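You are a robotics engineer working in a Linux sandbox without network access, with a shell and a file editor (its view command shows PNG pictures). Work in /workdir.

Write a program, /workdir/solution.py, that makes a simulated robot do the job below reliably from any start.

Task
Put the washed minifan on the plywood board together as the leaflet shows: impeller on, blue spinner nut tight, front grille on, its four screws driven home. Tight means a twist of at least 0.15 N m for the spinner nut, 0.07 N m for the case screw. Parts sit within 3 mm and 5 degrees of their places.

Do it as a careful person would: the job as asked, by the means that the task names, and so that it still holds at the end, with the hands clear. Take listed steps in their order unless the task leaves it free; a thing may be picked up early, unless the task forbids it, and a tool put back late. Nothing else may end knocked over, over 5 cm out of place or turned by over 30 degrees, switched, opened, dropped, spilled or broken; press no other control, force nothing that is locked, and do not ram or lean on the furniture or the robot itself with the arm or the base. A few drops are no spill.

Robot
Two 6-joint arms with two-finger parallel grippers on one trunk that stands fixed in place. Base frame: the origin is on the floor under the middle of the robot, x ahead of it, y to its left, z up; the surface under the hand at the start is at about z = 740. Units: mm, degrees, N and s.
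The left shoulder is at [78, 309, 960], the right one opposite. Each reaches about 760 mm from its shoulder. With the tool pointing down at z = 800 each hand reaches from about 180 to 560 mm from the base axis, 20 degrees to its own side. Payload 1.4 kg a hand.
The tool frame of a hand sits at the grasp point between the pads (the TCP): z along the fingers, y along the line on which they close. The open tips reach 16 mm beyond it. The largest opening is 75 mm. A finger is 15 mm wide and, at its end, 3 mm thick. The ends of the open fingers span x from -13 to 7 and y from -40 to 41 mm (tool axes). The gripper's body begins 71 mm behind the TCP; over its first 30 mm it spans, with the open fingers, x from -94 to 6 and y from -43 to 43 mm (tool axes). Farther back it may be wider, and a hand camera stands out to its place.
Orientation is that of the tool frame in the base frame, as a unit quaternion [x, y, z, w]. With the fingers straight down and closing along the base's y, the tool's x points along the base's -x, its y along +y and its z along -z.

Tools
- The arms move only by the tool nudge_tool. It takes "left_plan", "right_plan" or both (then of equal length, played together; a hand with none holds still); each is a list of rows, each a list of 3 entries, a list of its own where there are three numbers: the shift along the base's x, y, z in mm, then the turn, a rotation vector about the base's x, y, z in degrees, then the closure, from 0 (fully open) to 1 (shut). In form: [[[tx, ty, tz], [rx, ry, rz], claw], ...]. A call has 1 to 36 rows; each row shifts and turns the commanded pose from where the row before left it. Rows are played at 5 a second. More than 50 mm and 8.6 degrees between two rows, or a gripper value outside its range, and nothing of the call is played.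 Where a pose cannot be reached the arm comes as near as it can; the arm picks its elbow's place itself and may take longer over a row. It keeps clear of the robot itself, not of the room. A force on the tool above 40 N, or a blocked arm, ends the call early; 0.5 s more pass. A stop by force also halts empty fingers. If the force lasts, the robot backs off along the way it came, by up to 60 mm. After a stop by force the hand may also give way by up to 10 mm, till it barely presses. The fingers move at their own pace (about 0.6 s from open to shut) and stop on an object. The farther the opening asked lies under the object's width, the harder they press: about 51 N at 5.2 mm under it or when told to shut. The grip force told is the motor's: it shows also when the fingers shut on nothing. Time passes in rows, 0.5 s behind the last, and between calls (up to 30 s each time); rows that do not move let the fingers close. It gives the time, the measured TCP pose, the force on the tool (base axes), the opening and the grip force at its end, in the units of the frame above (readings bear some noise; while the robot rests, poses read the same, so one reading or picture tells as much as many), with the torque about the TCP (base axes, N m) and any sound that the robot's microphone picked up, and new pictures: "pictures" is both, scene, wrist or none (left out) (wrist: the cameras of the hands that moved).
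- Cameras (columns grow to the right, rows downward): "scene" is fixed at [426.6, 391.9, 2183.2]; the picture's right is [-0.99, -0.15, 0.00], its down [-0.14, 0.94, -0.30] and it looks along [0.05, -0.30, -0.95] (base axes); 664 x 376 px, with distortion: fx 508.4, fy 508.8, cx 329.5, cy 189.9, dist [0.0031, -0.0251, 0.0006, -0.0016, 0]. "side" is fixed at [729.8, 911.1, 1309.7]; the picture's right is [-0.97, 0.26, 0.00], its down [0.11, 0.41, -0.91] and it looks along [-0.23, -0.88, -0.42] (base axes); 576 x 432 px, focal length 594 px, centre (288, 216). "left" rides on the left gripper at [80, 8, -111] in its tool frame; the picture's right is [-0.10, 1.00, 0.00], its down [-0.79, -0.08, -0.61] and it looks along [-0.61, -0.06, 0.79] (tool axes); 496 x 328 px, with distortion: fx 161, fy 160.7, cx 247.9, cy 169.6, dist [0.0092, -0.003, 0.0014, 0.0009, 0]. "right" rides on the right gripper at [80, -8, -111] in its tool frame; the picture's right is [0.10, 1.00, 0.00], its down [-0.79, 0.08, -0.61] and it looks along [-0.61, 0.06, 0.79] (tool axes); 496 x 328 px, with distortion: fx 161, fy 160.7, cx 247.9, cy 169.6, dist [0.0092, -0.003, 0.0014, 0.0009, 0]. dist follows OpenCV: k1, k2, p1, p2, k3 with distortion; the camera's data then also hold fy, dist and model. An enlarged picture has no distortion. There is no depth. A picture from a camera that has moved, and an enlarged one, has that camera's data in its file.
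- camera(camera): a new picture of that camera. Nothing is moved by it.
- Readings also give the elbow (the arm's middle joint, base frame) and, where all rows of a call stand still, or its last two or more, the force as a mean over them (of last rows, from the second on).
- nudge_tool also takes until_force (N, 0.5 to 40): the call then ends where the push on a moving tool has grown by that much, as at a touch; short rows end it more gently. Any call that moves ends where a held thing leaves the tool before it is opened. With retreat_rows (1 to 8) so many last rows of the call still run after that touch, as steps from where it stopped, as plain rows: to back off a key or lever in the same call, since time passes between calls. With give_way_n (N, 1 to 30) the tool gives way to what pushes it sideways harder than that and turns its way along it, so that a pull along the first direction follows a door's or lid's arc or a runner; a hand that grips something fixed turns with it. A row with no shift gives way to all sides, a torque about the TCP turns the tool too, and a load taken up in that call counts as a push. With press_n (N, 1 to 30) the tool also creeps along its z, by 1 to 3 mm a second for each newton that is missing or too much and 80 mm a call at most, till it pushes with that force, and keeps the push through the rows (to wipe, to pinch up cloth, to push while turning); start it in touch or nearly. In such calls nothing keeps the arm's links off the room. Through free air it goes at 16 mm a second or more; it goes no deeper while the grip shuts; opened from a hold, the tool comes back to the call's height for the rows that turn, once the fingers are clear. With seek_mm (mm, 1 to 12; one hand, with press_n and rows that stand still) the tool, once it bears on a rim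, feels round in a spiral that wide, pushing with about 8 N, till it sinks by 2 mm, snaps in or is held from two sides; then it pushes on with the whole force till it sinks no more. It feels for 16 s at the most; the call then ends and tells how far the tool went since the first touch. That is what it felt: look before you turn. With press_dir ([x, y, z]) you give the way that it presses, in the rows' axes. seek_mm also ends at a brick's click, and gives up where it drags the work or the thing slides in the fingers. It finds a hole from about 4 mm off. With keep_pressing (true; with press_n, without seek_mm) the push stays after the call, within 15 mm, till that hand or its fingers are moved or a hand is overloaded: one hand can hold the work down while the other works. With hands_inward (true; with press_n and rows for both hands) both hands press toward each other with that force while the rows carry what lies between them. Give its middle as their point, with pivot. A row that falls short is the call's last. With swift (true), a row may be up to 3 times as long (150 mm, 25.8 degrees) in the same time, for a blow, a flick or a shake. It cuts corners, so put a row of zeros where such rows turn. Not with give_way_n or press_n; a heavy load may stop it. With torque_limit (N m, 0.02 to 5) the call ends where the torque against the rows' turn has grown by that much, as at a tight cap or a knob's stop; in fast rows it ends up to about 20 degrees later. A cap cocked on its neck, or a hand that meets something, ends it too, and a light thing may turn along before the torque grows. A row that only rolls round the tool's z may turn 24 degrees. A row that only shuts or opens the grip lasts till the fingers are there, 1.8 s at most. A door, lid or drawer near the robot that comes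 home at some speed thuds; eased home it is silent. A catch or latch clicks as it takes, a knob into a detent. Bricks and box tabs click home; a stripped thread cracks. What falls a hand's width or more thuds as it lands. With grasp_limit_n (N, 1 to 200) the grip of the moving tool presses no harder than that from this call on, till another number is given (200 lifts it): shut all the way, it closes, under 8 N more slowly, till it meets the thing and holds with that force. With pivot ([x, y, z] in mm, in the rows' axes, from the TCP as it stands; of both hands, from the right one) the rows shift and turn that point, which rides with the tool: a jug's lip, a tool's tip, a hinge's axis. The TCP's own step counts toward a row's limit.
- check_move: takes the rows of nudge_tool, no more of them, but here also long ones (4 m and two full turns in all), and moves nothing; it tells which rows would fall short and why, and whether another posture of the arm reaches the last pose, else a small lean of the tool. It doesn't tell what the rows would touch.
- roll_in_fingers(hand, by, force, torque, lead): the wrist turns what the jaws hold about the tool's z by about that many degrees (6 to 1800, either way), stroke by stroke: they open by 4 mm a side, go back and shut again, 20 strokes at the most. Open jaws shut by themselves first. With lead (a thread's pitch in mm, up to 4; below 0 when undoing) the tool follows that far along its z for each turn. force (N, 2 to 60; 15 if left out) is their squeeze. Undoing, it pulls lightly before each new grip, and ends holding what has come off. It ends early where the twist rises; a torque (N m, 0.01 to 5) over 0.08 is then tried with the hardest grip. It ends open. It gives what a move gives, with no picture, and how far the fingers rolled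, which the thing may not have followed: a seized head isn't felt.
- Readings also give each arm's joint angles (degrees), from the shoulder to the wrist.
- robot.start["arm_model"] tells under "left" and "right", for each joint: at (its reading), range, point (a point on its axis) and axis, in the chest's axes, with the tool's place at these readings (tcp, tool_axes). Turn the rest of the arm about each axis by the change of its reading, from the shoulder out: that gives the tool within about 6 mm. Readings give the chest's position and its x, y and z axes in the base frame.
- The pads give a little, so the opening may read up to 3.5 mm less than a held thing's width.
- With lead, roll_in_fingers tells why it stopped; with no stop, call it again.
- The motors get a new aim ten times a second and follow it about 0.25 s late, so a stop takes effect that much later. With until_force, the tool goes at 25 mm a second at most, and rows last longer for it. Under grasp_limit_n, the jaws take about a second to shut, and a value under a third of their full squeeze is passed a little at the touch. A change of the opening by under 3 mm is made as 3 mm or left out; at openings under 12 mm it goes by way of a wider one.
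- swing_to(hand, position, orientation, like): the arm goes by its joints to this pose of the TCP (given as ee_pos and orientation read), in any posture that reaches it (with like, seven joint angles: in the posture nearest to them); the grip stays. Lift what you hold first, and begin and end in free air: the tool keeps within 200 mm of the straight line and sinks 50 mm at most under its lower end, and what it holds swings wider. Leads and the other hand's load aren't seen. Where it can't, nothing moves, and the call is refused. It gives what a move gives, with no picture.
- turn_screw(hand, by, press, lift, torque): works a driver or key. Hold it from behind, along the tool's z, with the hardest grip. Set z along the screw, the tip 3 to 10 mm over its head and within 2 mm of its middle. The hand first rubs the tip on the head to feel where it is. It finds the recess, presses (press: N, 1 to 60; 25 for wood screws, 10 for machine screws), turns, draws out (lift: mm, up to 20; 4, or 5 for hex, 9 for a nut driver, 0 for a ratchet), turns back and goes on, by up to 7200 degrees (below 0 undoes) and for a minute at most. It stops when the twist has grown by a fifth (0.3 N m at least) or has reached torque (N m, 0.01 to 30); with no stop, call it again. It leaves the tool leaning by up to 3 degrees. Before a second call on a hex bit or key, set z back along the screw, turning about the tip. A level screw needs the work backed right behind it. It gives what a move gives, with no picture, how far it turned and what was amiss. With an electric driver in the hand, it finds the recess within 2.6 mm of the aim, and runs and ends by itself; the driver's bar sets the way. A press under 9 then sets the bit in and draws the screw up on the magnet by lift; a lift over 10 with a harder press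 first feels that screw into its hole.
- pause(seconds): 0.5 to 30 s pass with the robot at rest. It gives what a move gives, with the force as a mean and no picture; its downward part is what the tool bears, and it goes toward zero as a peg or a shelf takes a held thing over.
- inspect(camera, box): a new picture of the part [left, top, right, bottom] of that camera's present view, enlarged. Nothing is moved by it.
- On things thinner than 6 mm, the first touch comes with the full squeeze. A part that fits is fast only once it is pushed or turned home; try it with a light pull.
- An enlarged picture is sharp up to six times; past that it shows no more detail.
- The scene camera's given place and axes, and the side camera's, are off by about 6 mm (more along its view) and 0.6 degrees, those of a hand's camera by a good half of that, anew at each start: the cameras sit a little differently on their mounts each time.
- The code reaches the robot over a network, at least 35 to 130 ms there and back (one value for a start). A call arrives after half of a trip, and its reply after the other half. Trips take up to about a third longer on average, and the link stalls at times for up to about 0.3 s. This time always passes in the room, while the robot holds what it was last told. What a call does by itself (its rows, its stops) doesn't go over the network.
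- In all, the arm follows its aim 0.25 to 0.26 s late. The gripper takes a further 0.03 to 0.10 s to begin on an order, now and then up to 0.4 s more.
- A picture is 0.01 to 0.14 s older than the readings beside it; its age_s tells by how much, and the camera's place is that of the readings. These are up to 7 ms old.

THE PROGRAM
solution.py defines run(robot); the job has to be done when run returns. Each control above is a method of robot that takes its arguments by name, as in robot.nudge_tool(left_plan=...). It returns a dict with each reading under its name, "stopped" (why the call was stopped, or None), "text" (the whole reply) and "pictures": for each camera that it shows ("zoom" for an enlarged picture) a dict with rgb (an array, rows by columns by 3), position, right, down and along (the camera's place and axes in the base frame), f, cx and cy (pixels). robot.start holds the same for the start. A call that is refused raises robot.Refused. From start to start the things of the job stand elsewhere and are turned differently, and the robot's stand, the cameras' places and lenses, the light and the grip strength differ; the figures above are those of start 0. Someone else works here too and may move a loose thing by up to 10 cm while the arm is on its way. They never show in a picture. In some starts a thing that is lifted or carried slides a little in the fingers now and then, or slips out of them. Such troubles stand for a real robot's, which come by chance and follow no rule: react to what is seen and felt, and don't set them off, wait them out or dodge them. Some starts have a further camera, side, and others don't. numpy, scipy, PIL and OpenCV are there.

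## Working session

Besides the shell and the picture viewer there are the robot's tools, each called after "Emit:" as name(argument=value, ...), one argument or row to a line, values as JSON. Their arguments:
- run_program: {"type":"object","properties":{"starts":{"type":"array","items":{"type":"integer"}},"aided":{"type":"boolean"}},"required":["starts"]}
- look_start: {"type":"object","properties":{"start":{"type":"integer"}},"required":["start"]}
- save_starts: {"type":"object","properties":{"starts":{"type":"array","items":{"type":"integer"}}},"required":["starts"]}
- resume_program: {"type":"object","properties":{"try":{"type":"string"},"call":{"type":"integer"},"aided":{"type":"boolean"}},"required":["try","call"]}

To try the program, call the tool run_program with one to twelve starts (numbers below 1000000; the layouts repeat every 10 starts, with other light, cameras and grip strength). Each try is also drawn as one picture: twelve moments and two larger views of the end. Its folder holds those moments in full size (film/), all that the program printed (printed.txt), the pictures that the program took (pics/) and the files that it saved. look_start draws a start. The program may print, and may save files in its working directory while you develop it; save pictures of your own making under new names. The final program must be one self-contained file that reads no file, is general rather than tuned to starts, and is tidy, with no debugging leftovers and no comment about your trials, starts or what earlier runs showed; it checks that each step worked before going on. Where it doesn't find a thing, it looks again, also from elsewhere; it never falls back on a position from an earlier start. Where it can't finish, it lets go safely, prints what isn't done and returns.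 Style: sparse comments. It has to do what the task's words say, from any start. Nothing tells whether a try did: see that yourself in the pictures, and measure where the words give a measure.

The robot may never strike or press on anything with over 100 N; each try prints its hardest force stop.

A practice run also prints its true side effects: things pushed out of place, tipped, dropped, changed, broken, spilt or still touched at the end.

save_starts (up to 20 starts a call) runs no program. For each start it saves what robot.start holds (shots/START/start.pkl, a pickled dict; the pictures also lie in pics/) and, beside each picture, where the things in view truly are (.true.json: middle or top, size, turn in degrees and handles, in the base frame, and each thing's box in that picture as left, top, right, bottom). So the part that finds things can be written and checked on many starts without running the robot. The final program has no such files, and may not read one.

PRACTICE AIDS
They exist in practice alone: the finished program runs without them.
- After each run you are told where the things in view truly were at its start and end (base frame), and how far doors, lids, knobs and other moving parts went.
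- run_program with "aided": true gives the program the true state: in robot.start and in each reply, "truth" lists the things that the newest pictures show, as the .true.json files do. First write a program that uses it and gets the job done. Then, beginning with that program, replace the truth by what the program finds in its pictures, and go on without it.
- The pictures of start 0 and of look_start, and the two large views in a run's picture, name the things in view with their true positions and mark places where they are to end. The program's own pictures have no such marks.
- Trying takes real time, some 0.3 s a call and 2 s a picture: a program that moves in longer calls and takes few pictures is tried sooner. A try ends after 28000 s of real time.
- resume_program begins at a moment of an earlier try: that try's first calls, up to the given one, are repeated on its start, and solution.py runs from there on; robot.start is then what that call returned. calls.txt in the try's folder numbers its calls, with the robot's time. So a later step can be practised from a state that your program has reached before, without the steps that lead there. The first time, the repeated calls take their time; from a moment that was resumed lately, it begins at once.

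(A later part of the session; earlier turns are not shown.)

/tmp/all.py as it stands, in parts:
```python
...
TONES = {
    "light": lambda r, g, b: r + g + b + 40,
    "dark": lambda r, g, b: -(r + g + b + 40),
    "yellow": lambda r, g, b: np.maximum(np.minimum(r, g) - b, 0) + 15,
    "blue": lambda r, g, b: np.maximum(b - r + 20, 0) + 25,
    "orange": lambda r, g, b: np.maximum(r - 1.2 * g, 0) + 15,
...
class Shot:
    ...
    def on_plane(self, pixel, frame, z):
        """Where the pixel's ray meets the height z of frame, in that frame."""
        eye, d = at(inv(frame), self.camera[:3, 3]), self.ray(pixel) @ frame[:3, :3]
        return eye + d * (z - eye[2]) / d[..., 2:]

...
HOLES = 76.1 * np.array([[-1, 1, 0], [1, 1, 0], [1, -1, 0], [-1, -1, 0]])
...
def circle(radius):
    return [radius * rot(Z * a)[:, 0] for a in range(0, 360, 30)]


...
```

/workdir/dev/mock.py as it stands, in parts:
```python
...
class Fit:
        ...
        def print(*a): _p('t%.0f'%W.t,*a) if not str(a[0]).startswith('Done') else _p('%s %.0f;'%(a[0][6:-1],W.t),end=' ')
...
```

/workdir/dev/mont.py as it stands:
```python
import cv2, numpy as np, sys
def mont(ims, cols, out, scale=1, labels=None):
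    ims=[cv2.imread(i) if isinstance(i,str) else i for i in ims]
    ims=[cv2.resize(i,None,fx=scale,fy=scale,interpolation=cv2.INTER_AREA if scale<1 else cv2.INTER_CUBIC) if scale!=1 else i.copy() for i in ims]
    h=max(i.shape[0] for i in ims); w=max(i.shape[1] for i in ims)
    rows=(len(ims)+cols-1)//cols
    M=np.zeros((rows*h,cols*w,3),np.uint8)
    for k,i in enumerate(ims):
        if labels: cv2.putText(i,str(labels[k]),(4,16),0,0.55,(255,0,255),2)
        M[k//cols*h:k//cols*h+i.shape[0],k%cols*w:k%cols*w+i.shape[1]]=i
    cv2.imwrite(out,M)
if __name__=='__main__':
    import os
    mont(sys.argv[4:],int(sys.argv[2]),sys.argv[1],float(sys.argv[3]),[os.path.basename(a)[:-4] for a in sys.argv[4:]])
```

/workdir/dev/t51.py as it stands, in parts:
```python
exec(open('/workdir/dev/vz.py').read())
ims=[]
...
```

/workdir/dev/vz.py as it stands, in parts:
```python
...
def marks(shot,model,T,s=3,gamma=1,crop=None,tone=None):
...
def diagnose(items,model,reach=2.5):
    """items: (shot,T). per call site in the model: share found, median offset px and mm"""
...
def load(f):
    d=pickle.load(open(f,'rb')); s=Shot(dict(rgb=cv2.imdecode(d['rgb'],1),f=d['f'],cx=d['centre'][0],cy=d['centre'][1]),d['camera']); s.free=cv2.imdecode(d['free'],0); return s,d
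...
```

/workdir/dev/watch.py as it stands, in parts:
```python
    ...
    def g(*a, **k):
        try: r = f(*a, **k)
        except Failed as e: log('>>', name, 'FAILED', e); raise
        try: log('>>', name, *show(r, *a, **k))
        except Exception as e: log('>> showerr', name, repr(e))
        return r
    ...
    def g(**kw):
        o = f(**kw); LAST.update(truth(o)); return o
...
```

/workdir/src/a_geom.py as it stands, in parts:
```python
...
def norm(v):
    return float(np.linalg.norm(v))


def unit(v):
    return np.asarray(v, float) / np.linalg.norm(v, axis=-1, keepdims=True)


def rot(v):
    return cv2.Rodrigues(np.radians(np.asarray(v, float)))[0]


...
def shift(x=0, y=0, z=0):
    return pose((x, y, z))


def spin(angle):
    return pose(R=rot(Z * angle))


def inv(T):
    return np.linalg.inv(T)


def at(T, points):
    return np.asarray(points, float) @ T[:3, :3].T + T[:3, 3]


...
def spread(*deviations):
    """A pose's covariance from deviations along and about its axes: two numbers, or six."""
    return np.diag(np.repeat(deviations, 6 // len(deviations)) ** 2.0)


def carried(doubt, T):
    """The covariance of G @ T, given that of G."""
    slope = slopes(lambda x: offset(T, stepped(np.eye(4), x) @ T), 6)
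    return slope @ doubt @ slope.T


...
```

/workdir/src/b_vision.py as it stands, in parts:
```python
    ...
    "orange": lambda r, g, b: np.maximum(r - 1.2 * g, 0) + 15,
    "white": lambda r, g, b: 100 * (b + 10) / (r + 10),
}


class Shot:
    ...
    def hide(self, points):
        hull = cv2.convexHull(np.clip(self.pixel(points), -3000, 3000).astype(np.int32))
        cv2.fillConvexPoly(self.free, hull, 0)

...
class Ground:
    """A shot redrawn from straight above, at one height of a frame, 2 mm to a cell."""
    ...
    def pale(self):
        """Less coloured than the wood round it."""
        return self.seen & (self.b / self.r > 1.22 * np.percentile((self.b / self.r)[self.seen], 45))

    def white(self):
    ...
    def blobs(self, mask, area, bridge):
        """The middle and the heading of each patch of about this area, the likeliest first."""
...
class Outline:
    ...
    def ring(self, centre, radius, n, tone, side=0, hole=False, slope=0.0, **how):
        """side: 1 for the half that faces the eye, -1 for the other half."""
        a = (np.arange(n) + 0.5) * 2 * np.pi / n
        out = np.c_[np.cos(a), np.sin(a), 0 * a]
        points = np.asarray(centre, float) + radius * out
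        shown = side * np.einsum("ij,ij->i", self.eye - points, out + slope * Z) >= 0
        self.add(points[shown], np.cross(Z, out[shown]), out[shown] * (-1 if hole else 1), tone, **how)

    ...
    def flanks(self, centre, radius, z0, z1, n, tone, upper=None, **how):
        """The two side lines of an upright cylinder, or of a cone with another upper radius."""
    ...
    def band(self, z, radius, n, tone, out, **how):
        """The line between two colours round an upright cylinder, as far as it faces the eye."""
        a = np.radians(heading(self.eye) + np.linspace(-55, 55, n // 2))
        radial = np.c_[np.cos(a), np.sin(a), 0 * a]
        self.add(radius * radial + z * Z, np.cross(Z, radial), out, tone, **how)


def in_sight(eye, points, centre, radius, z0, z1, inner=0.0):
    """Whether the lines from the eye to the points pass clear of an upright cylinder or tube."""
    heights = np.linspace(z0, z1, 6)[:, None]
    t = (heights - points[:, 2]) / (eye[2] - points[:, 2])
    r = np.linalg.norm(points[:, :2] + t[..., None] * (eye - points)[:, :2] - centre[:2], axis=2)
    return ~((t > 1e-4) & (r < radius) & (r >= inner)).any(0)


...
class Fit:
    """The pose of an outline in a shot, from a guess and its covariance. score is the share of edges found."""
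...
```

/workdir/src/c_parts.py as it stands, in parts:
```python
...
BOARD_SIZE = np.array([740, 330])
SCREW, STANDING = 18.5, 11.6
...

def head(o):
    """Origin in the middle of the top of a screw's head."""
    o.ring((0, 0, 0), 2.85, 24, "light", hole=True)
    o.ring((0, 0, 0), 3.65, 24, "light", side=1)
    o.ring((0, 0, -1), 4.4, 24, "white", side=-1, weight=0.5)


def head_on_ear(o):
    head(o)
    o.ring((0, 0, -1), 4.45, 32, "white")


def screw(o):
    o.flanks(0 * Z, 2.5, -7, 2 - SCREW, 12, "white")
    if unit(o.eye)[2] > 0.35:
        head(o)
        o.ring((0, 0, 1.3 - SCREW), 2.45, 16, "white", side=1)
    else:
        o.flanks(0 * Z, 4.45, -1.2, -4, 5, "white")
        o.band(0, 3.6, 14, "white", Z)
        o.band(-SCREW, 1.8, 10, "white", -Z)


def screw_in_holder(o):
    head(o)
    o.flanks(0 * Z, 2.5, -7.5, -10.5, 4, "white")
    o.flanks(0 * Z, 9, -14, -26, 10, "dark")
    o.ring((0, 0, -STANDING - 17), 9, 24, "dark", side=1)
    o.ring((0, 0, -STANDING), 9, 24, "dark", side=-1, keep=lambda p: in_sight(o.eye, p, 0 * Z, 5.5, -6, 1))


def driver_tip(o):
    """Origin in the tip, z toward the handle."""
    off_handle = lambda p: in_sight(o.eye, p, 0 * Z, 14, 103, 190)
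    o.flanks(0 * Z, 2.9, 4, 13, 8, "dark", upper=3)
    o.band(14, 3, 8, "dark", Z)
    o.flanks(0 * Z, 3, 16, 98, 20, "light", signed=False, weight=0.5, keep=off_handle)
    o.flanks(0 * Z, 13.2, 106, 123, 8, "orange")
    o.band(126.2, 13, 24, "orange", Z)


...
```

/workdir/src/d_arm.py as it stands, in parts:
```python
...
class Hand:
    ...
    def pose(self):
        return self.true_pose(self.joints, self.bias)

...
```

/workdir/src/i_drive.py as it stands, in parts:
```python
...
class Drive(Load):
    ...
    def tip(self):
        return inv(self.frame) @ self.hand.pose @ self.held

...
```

View /workdir/v/b.png

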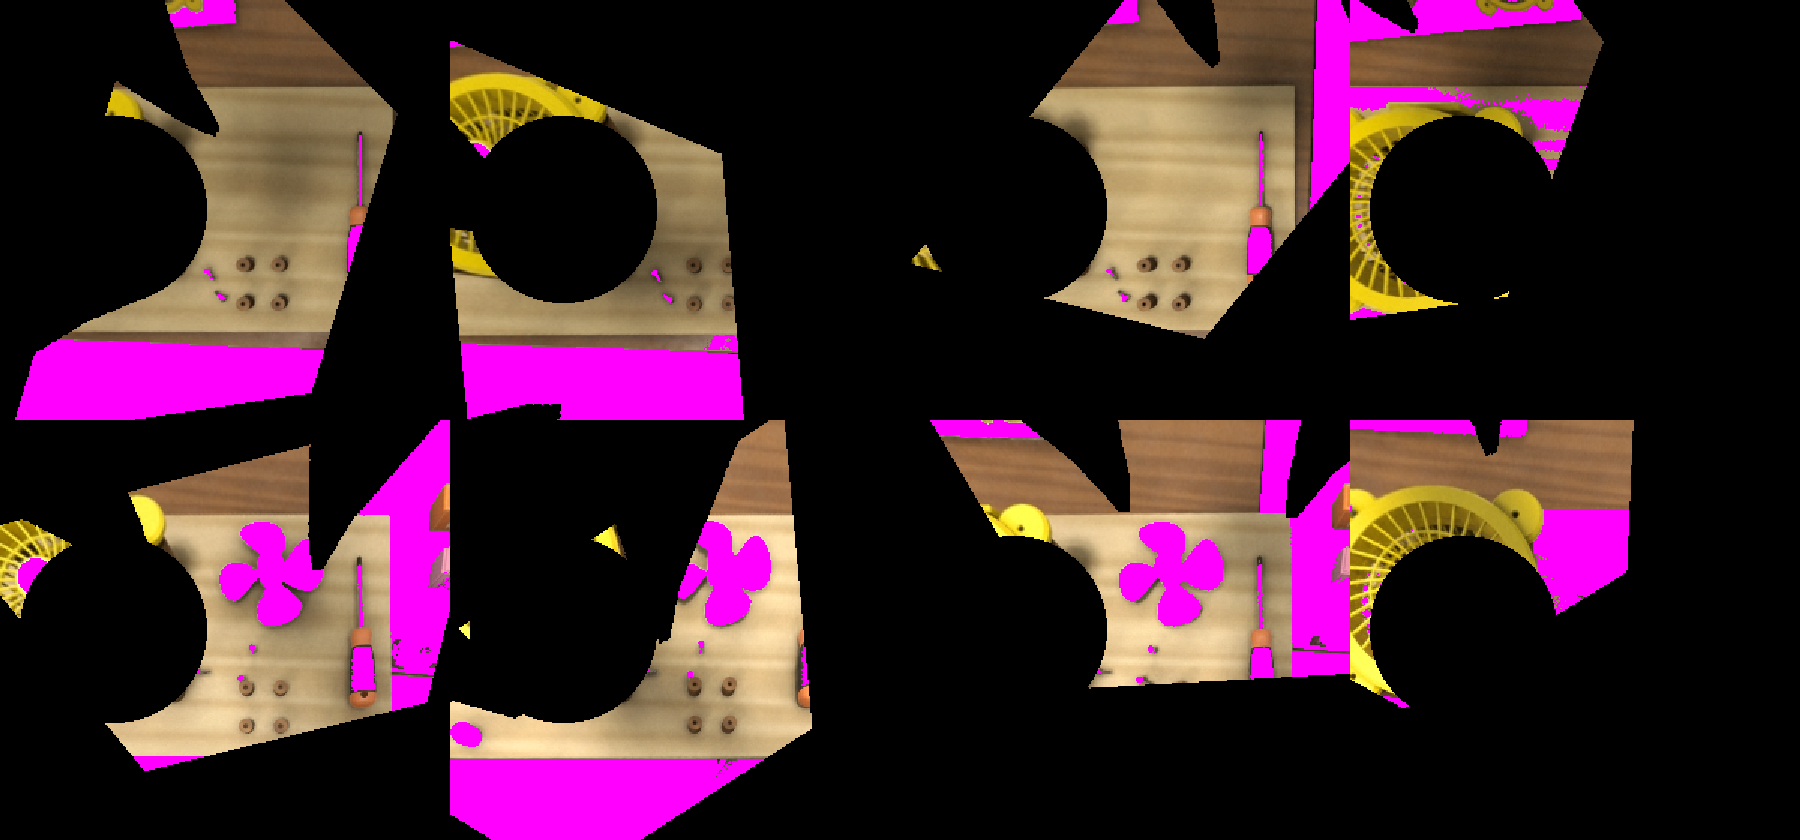

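View /workdir/v/a.png

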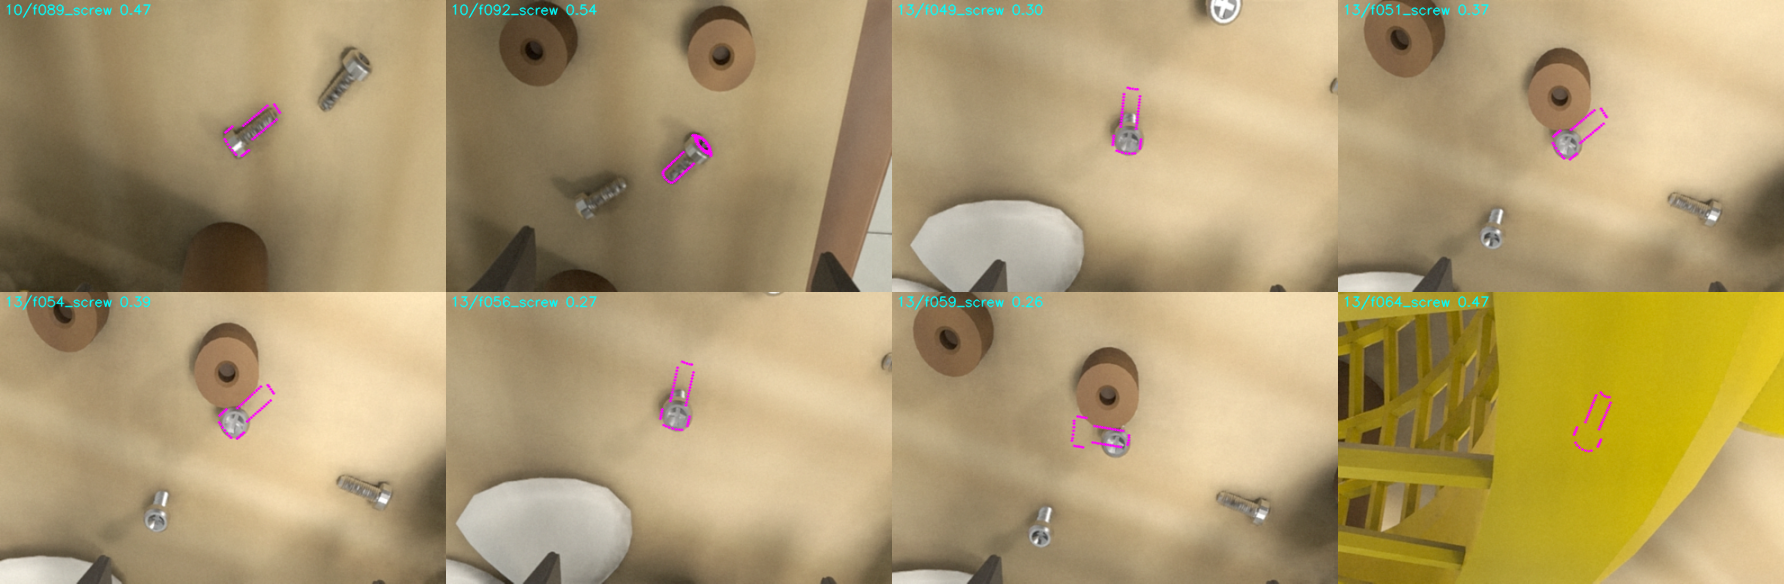

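```bash
cd /workdir && python3 - <<'E'
import re
p='src/c_parts.py'; s=open(p).read()
a=s.index('def head(o):'); b=s.index('def driver_tip(o):')
s=s[:a]+'''def head(o):
    """A screw has its origin in its tip."""
    o.ring(SCREW * Z, 2.85, 24, "light", hole=True)
    o.ring(SCREW * Z, 3.65, 24, "light", side=1)
    o.ring((SCREW - 1) * Z, 4.4, 24, "white", side=-1, weight=0.5)


def head_on_ear(o):
    head(o)
    o.ring((SCREW - 1) * Z, 4.45, 32, "white")


def shank(o):
    past_head = lambda p: in_sight(o.eye, p, 0 * Z, 4.8, SCREW - 5, SCREW)
    o.flanks(0 * Z, 2.5, 1.5, SCREW - 7, 14, "metal", keep=past_head)
    o.band(0, 1.9, 16, "metal", -Z, keep=past_head)


def screw(o):
    shank(o)
    o.flanks(0 * Z, 4.45, SCREW - 4, SCREW - 1.2, 5, "metal")
    if unit(o.eye)[2] > 0.6:
        o.ring(SCREW * Z, 2.85, 24, "light", hole=True, weight=0.5)
        o.ring((SCREW - 1) * Z, 4.45, 32, "metal", side=-1)
        o.ring((SCREW - 4) * Z, 4.45, 32, "metal", side=1, weight=0.5)
    else:
        o.band(SCREW, np.copysign(3.6, SCREW - o.eye[2]), 14, "metal", Z)


def screw_in_holder(o):
    top = SCREW - STANDING
    head(o)
    o.flanks(0 * Z, 2.5, top + 1, top + 4, 4, "white")
    o.flanks(0 * Z, 9, top - 2.4, top - 14.4, 10, "dark")
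    o.ring((top - 17) * Z, 9, 24, "dark", side=1)
    o.ring(top * Z, 9, 24, "dark", side=-1, keep=lambda p: in_sight(o.eye, p, 0 * Z, 5.5, SCREW - 6, SCREW + 1))


'''+s[b:]
open(p,'w').write(s)
p='src/b_vision.py'; s=open(p).read()
s=s.replace('''    "white": lambda r, g, b: 100 * (b + 10) / (r + 10),
''','''    "white": lambda r, g, b: 100 * (b + 10) / (r + 10),
    "metal": lambda r, g, b: 100 * (b + 10) / (r + 10) - r / 4 + 70,
''')
s=s.replace('''        return self.seen & (self.b / self.r > 1.22 * np.percentile((self.b / self.r)[self.seen], 45))
''','''        tint = self.b / self.r
        wood = self.seen & (tint > 0.35) & (abs(self.points[..., :2]) < BOARD_SIZE / 2).all(2)
        return self.seen & (tint > 1.22 * np.percentile(tint[wood if wood.any() else self.seen], 45))
''')
open(p,'w').write(s)
E
cat > dev/t52.py <<'E'
exec(open('/workdir/dev/vz.py').read())
# close pictures of fallen screws: every blob, every hypothesis
LY=pose((-10.8,0,2.4),rot(Y*81.6)); ims=[]
for f in sorted(glob.glob('/workdir/runs/033_start1[03]/f*_screw.pkl')+glob.glob('/workdir/runs/033_start[4567]/f*_screw.pkl')):
    s,d=load(f); m=d['meta']
    if m['gap']<60 or int(f.split('/f')[-1][:3])%2: continue
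    b=m['board']; g=Ground(s,b,-83,450,280); g.seen&=np.linalg.norm(g.points[...,:2],axis=2)>105
    if not g.seen.any(): continue
    for p,w in list(g.blobs(g.pale(),100,2))[:3]:
        fits=[Fit(s,screw,b@shift(*p[:2],-87)@spin(w+a)@r,carried(spread(6,6,3,.6,.6,10 if r is LY else .1),r),6) for r,a in((LY,0),(LY,180),(np.eye(4),0))]
        print(f[-24:],p[:2].round(),[(round(x.score,2),x.count,round(x.merit)) for x in fits]); x=max(fits,key=lambda x:x.score)
        im=marks(s,screw,x.pose,3,crop=12); im=cv2.resize(im,(220,220)); cv2.putText(im,'%.2f'%x.score,(3,14),0,.5,(255,0,0)); ims.append(im)
mont(ims,8,'/workdir/v/a.png')
E
python3 dev/t52.py
```

```text
3_start13/f050_screw.pkl [185. -23.] [(np.float64(0.34), 53, 12), (np.float64(0.38), 51, 9), (np.float64(0.5), 76, 21)]
3_start13/f052_screw.pkl [172. -62.] [(np.float64(0.39), 53, 11), (np.float64(0.28), 51, 11), (np.float64(0.45), 76, 19)]
3_start13/f052_screw.pkl [189. -20.] [(np.float64(0.53), 53, 14), (np.float64(0.35), 98, 14), (np.float64(0.62), 88, 27)]
3_start13/f052_screw.pkl [229.  15.] [(np.float64(0.27), 90, 6), (np.float64(0.21), 48, 2), (np.float64(0.11), 92, 0)]
3_start13/f054_screw.pkl [171. -62.] [(np.float64(0.26), 53, 10), (np.float64(0.29), 51, 11), (np.float64(0.45), 74, 18)]
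3_start13/f054_screw.pkl [187. -20.] [(np.float64(0.54), 53, 17), (np.float64(0.27), 98, 14), (np.float64(0.64), 88, 28)]
3_start13/f056_screw.pkl [254.  58.] [(np.float64(0.33), 33, 3), (np.float64(0.39), 39, 3), (np.float64(0.24), 32, 2)]
3_start13/f056_screw.pkl [187. -23.] [(np.float64(0.34), 53, 12), (np.float64(0.34), 53, 8), (np.float64(0.5), 74, 19)]
3_start13/f060_screw.pkl [227.  13.] [(np.float64(0.29), 90, 7), (np.float64(0.19), 53, 2), (np.float64(0.12), 88, 1)]
3_start13/f060_screw.pkl [188. -19.] [(np.float64(0.3), 53, 9), (np.float64(0.32), 53, 8), (np.float64(0.64), 88, 27)]
3_start13/f060_screw.pkl [171. -61.] [(np.float64(0.36), 53, 11), (np.float64(0.29), 53, 8), (np.float64(0.49), 76, 20)]
3_start13/f062_screw.pkl [187. -23.] [(np.float64(0.24), 53, 8), (np.float64(0.25), 53, 10), (np.float64(0.47), 76, 19)]
3_start13/f062_screw.pkl [171. -64.] [(np.float64(0.47), 18, 5), (np.float64(0.4), 38, 7), (np.float64(0.87), 45, 19)]
33_start5/f088_screw.pkl [ 258. -178.] [(np.float64(0.12), 29, 1), (np.float64(0.19), 53, 2), (np.float64(0.2), 66, 4)]
33_start7/f088_screw.pkl [399. -45.] [(np.float64(0.3), 53, 10), (np.float64(0.44), 45, 14), (np.float64(0.17), 54, 5)]
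33_start7/f094_screw.pkl [ -69. -170.] [(np.float64(0.42), 42, 12), (np.float64(0.25), 51, 10), (np.float64(0.18), 48, 5)]
```

View /workdir/v/a.png

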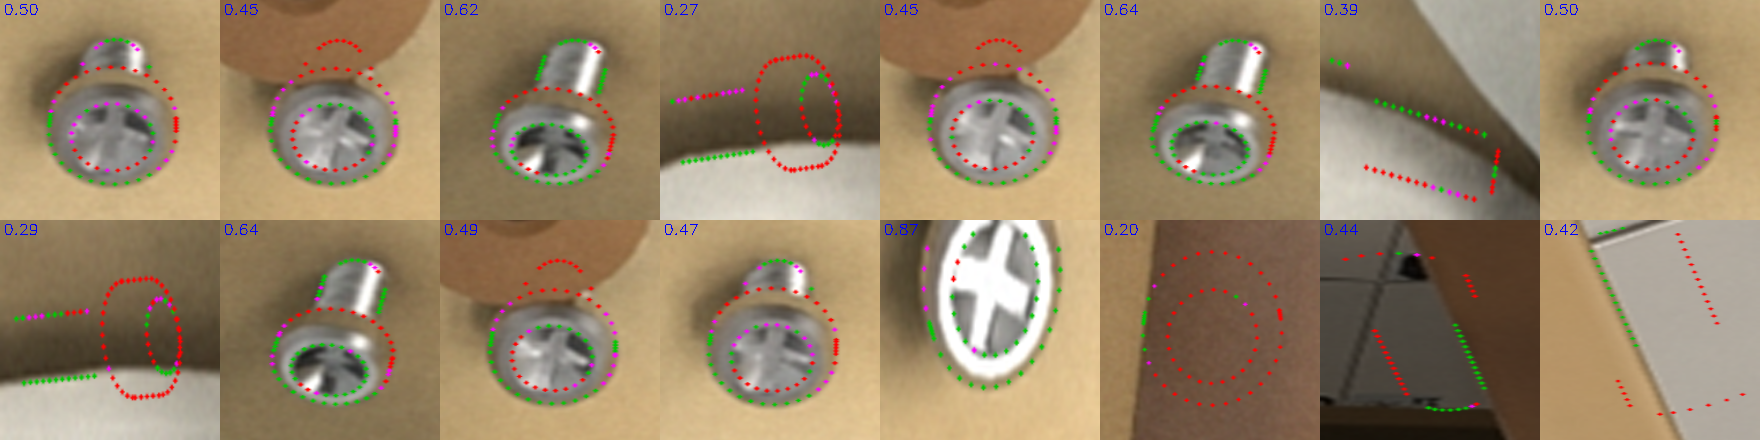

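```bash
cd /workdir && python3 - <<'E'
p='src/c_parts.py'; s=open(p).read()
a=s.index('def screw(o):'); b=s.index('def screw_in_holder(o):')
s=s[:a]+'''def screw(o):
    shank(o)
    if unit(o.eye)[2] > 0.6:
        o.ring(SCREW * Z, 2.85, 24, "light", hole=True, weight=0.3)
        o.ring((SCREW - 1) * Z, 4.3, 32, "white")
    else:
        o.flanks(0 * Z, 4.45, SCREW - 4, SCREW - 1.2, 5, "metal")
        o.band(SCREW, np.copysign(3.6, SCREW - o.eye[2]), 14, "metal", Z)


'''+s[b:]
open(p,'w').write(s)
E
sed -i 's/or int(f.split(.\/f.)\[-1\]\[:3\])%2: continue/or d["rgb"].size==globals().get("last"): continue\n    last=d["rgb"].size/; s/>105/>90/' dev/t52.py; python3 dev/t52.py | sed 's/np.float64//g'
```

```text
3_start13/f049_screw.pkl [185. -23.] [((0.34), 53, 12), ((0.38), 51, 9), ((0.63), 66, 23)]
3_start13/f051_screw.pkl [172. -62.] [((0.39), 53, 11), ((0.28), 51, 11), ((0.57), 66, 23)]
3_start13/f051_screw.pkl [189. -20.] [((0.53), 53, 14), ((0.36), 88, 18), ((0.75), 78, 34)]
3_start13/f051_screw.pkl [229.  15.] [((0.23), 86, 5), ((0.21), 48, 2), ((0.19), 64, 5)]
3_start13/f054_screw.pkl [171. -62.] [((0.26), 53, 10), ((0.29), 51, 11), ((0.57), 64, 22)]
3_start13/f054_screw.pkl [187. -20.] [((0.54), 53, 17), ((0.29), 86, 18), ((0.78), 78, 35)]
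3_start13/f056_screw.pkl [254.  58.] [((0.33), 33, 3), ((0.39), 39, 3), ((0.14), 79, 3)]
3_start13/f056_screw.pkl [187. -23.] [((0.34), 53, 12), ((0.34), 53, 8), ((0.62), 64, 22)]
3_start13/f059_screw.pkl [227.  13.] [((0.28), 80, 6), ((0.19), 53, 2), ((0.1), 58, 3)]
3_start13/f059_screw.pkl [188. -19.] [((0.3), 53, 9), ((0.32), 53, 8), ((0.74), 78, 34)]
3_start13/f059_screw.pkl [171. -61.] [((0.36), 53, 11), ((0.29), 53, 8), ((0.56), 66, 23)]
3_start13/f061_screw.pkl [187. -23.] [((0.24), 53, 8), ((0.25), 53, 10), ((0.61), 66, 22)]
3_start13/f061_screw.pkl [171. -64.] [((0.47), 18, 5), ((0.4), 38, 7), ((0.62), 39, 14)]
33_start5/f087_screw.pkl [ 258. -178.] [((0.12), 29, 1), ((0.19), 53, 2), ((0.09), 49, 1)]
33_start7/f088_screw.pkl [399. -45.] [((0.3), 53, 10), ((0.44), 45, 14), ((0.17), 48, 6)]
33_start7/f094_screw.pkl [ -69. -170.] [((0.42), 42, 12), ((0.25), 51, 10), ((0.1), 49, 3)]
```

View /workdir/v/a.png

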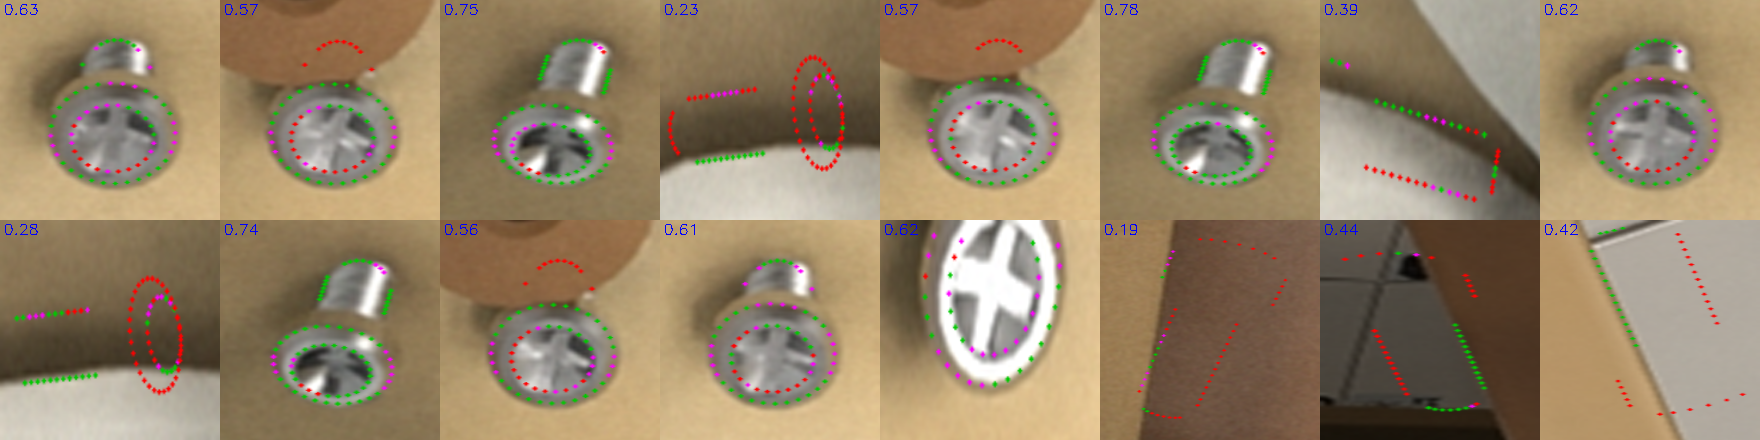

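```bash
cd /workdir && sed -i 's/o.ring((SCREW - 1) \* Z, 4.3, 32, "white")/o.ring((SCREW - 1) * Z, 4.45, 32, "white")/' src/c_parts.py && cat > dev/t53.py <<'E'
exec(open('/workdir/dev/vz.py').read())
LY=pose((-10.8,0,2.4),rot(Y*81.6)); ims=[]; items=[]
for f,px in [('10/f089',(253,131)),('10/f089',(345,78)),('10/f092',(155,196)),('10/f092',(242,158)),('13/f051',(358,208)),('13/f054',(365,200)),('13/f059',(352,213)),('10/f094',(253,131))]:
    s,d=load('/workdir/runs/033_start%s_screw.pkl'%f); b=d['meta']['board']; p=s.on_plane(np.array(px)/.9,b,-83)
    fits=[Fit(s,screw,b@shift(*p[:2],-87)@spin(a)@LY,carried(spread(4,4,6,.6,.6,12),LY),6) for a in range(0,360,30)]
    x=max(fits,key=lambda x:x.score); print(f,[round(float(k.score),2) for k in fits],at(inv(b),x.pose[:3,3]),unit(at(inv(x.pose),s.camera[:3,3]))[2]); items.append((s,x.pose))
    for t in (None,'metal'):
        im=marks(s,screw,x.pose,3,crop=12,tone=t); im=cv2.resize(im,None,fx=220/max(im.shape),fy=220/max(im.shape)); cv2.putText(im,'%.2f'%x.score,(3,14),0,.5,(255,0,0)); ims.append(im)
mont(ims,8,'/workdir/v/a.png'); diagnose(items,screw)
E
python3 dev/t53.py
```

```text
10/f089 [0.23, 0.29, 0.11, 0.68, 0.68, 0.6, 0.23, 0.27, 0.22, 0.38, 0.43, 0.45] [137.92 -97.84 -79.62] 0.012372170410447067
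10/f089 [0.65, 0.28, 0.24, 0.33, 0.42, 0.49, 0.3, 0.25, 0.26, 0.28, 0.6, 0.68] [ 135.14 -113.42  -92.63] 0.32559250716329374
10/f092 [0.27, 0.31, 0.11, 0.36, 0.45, 0.37, 0.22, 0.28, 0.19, 0.27, 0.32, 0.33] [130.84 -99.49 -87.02] -0.19667531220912493
10/f092 [0.27, 0.27, 0.22, 0.27, 0.42, 0.41, 0.32, 0.22, 0.19, 0.14, 0.4, 0.48] [ 131.95 -115.12  -86.78] 0.5148829070814569
13/f051 [0.46, 0.35, 0.23, 0.27, 0.29, 0.41, 0.73, 0.32, 0.21, 0.36, 0.27, 0.45] [131.7  -59.32 -80.03] -0.14262590815789875
13/f054 [0.43, 0.31, 0.25, 0.27, 0.36, 0.72, 0.74, 0.74, 0.22, 0.33, 0.25, 0.41] [129.45 -57.68 -83.41] -0.13553428352893637
13/f059 [0.5, 0.35, 0.22, 0.26, 0.18, 0.7, 0.73, 0.71, 0.26, 0.3, 0.29, 0.43] [129.35 -57.51 -83.75] -0.14123256600695572
10/f094 [0.13, 0.17, 0.14, 0.63, 0.65, 0.59, 0.13, 0.2, 0.31, 0.41, 0.49, 0.51] [133.4  -98.23 -87.4 ] -0.0033121409322345564
 222 found 0.89 px  0.16 mm  0.05 mad 0.35 con 0.08 | o.flanks(0 * Z, 2.5, 1.5, SCREW - 7, 14, "metal", keep=past_head)
  64 found 0.94 px -0.09 mm -0.03 mad 0.41 con 0.09 | o.band(0, 1.9, 16, "metal", -Z, keep=past_head)
  80 found 0.85 px  0.28 mm  0.09 mad 0.56 con 0.05 | o.flanks(0 * Z, 4.45, SCREW - 4, SCREW - 1.2, 5, "metal")
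  56 found 0.68 px -0.14 mm -0.04 mad 0.29 con 0.09 | o.band(SCREW, np.copysign(3.6, SCREW - o.eye[2]), 14, "metal", Z)
```

View /workdir/v/a.png

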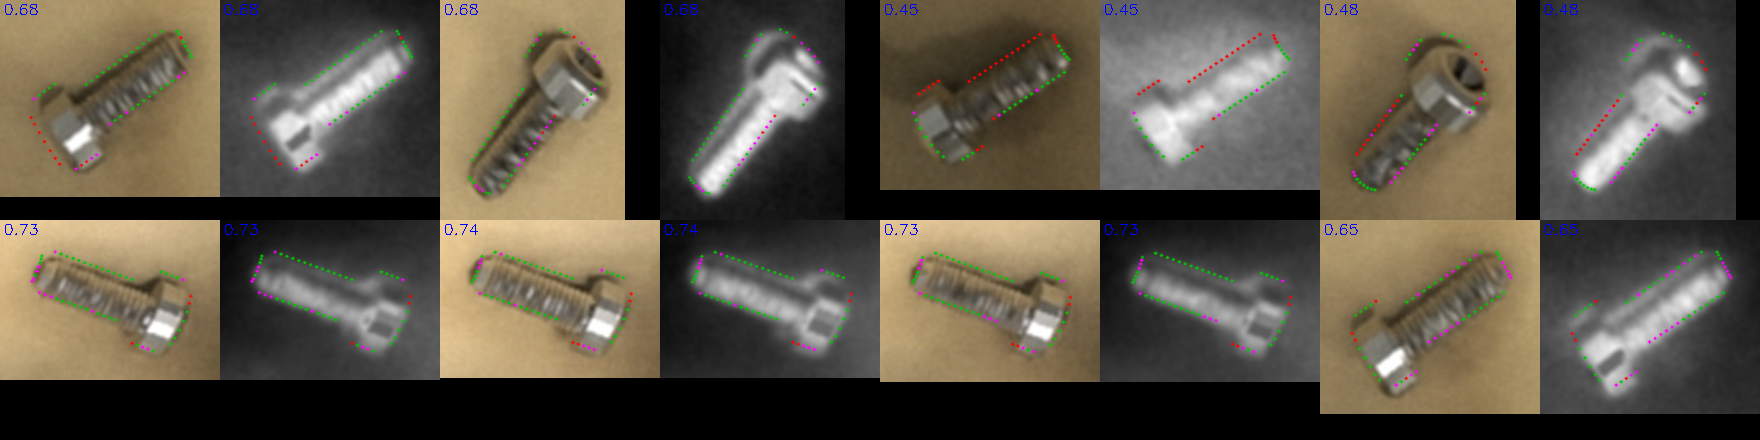

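```bash
cd /workdir && cat > dev/t54.py <<'E'
exec(open('/workdir/dev/vz.py').read())
LY=pose((-10.8,0,2.4),rot(Y*81.6))
L=[('10/f089',(253,131),110),('10/f089',(345,78),335),('10/f092',(155,196),120),('10/f092',(242,158),330),('13/f051',(358,208),180),('13/f054',(365,200),180),('10/f094',(253,131),110)]
H=[f for f in sorted(glob.glob('/workdir/runs/033_start?/f*_screw.pkl')) if (lambda d:d['meta']['gap']<12 and d['tries']==3)(pickle.load(open(f,'rb')))]
print(len(H))
for name,t in dict(a=TONES['metal'],b=lambda r,g,b:1e4*(b+40)/(r+40)**2,c=lambda r,g,b:1e3*(b+40)/(r+40)**1.6,d=lambda r,g,b:np.exp((100*(b+10)/(r+10)-r/4)/40),e=lambda r,g,b:-(r+40)**2/(b+40),f=lambda r,g,b:-(r+40)**1.6/(b+40)).items():
    TONES['metal']=t; out=[]
    for f,px,a in L:
        s,d=load('/workdir/runs/033_start%s_screw.pkl'%f); b=d['meta']['board']; p=s.on_plane(np.array(px)/.9,b,-83)
        out.append([Fit(s,screw,b@shift(*(p[:2]+o),-87)@spin(a+k)@LY,carried(spread(4,4,4,.6,.6,12),LY),6).score for k,o in ((0,0),(180,0),(0,(22,12)))])
    print(name,np.array(out).T.round(2).tolist()); out=[]
    for f in H:
        s,d=load(f); g=d['guess']@shift(z=-SCREW); x=Fit(s,screw,g,carried(spread(1.5,2),shift(z=-15)),4); out.append(x.score)
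    print('   held',np.percentile(out,[0,5,10,25,50,75]).round(2))
E
python3 dev/t54.py
```

```text
49
a [[0.67, 0.63, 0.44, 0.48, 0.7, 0.74, 0.65], [0.44, 0.44, 0.33, 0.36, 0.45, 0.46, 0.51], [0.0, 0.0, 0.0, 0.0, 0.0, 0.0, 0.0]]
   held [0.61 0.68 0.7  0.78 0.84 0.87]
b [[0.78, 0.67, 0.54, 0.51, 0.66, 0.73, 0.71], [0.52, 0.54, 0.51, 0.5, 0.5, 0.51, 0.55], [0.0, 0.0, 0.0, 0.0, 0.0, 0.0, 0.0]]
   held [0.55 0.61 0.62 0.7  0.78 0.83]
c [[0.75, 0.6, 0.49, 0.52, 0.72, 0.71, 0.7], [0.47, 0.5, 0.39, 0.41, 0.45, 0.45, 0.38], [0.0, 0.0, 0.0, 0.0, 0.0, 0.0, 0.0]]
   held [0.61 0.64 0.67 0.73 0.79 0.85]
d [[0.71, 0.66, 0.55, 0.59, 0.74, 0.76, 0.71], [0.59, 0.49, 0.62, 0.46, 0.5, 0.56, 0.59], [0.06, 0.04, 0.09, 0.04, 0.09, 0.04, 0.03]]
   held [0.49 0.57 0.59 0.65 0.77 0.85]
e [[0.74, 0.67, 0.46, 0.5, 0.77, 0.8, 0.68], [0.46, 0.48, 0.49, 0.45, 0.52, 0.51, 0.48], [0.0, 0.0, 0.0, 0.0, 0.0, 0.0, 0.0]]
   held [0.62 0.68 0.69 0.72 0.78 0.85]
f [[0.72, 0.67, 0.52, 0.51, 0.78, 0.77, 0.68], [0.36, 0.47, 0.44, 0.41, 0.46, 0.48, 0.45], [0.0, 0.0, 0.0, 0.0, 0.0, 0.0, 0.0]]
   held [0.63 0.68 0.69 0.72 0.79 0.86]
```

```bash
cd /workdir && sed -i 's|"metal": lambda r, g, b: .*|"metal": lambda r, g, b: -(r + 40) ** 1.6 / (b + 40),|' src/b_vision.py && cat > dev/t51.py <<'E'
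exec(open('/workdir/dev/vz.py').read())
from scipy.ndimage import median_filter
ims=[]
for f in sorted(glob.glob('/workdir/runs/033_start1[03]/g*_-83.pkl'))[:8]+sorted(glob.glob('/workdir/runs/033_start[47]/g*_-83.pkl')):
    s,d=load(f); b=d['meta']['board']
    for c,r in [(0*Z,102)]+[(h,29) for h in HOLES]: s.hide(at(b,[c+p+z*Z for p in circle(r) for z in (15,-40)]))
    g=Ground(s,b,-83,450,280); g.seen&=np.linalg.norm(g.points[...,:2],axis=2)>100
    t=-TONES['metal'](g.r,g.g,g.b); bg=cv2.morphologyEx(t,cv2.MORPH_CLOSE,np.ones((9,9),np.uint8)); m=g.seen&(t<0.75*bg)&g.pale()
    m2=g.seen&(t<0.75*bg)
    print(f[-16:],*[[p[:2].round().astype(int).tolist() for p,w in list(g.blobs(k,85,2))[:5]] for k in (g.pale(),m,m2)],sep=' | ')
    im=np.dstack([g.b,g.g,g.r]).clip(0,255).astype(np.uint8); im[~g.seen]=0; im[m2]=(255,255,0); im[m]=(255,0,255); ims.append(im[::-1])
mont(ims,4,'/workdir/v/a.png')
E
python3 dev/t51.py
```

```text
t10/g088_-83.pkl | [[128, -82], [145, -116]] | [[162, 273], [331, 21], [146, -116]] | [[163, 273], [186, -70], [231, -117], [186, -118], [132, -84]]
t10/g093_-83.pkl | [[125, -85], [142, -117]] | [[143, -118]] | [[144, -118], [128, -87]]
t10/g096_-83.pkl | [[130, -80]] | [[164, 274]] | [[233, -67], [332, 98], [136, -84], [333, 76], [148, -114]]
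t10/g097_-83.pkl | [] | [] | [[68, 277], [98, 273], [50, 270], [34, 275], [-10, 131]]
t13/g048_-83.pkl | [[187, -23], [171, -63]] | [[446, 124], [418, -45], [423, -18], [188, -23], [227, 67]] | [[446, 124], [418, -45], [330, 91], [423, -18], [231, 63]]
t13/g053_-83.pkl | [[186, -18], [171, -58], [114, -53]] | [[-110, -141], [60, -278], [186, -19], [171, -60]] | [[-110, -140], [316, -77], [186, -21], [120, -56], [170, -60]]
t13/g058_-83.pkl | [[170, -65], [185, -25]] | [[445, -16], [171, -65], [186, -25], [208, 89]] | [[188, -25], [122, -55], [173, -64], [330, 93], [445, -16]]
t13/g063_-83.pkl | [] | [] | []
rt4/g074_-83.pkl | [] | [[106, 273], [277, -166]] | [[330, 98], [230, -118], [185, -120], [185, -70], [107, 271]]
rt4/g075_-83.pkl | [] | [[185, -278]] | [[185, -278]]
rt4/g076_-83.pkl | [[331, 45], [331, 76], [109, 265]] | [[331, 45], [331, 69]] | [[231, -67], [323, -92], [331, 100], [230, -118], [186, -69]]
rt4/g083_-83.pkl | [] | [] | []
rt4/g084_-83.pkl | [] | [] | []
rt4/g085_-83.pkl | [[-445, -158]] | [] | [[-396, -229]]
rt7/g086_-83.pkl | [] | [[397, 32]] | [[397, 32], [335, -85], [-62, -90]]
rt7/g087_-83.pkl | [[323, -67]] | [] | [[316, -77], [180, -82]]
rt7/g090_-83.pkl | [] | [[333, 18]] | [[332, 95], [188, -74], [333, 17]]
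rt7/g091_-83.pkl | [] | [] | [[93, 72]]
rt7/g098_-83.pkl | [] | [] | []
rt7/g099_-83.pkl | [] | [] | [[-227, 249], [-209, 251], [-193, 253], [-165, 257]]
```

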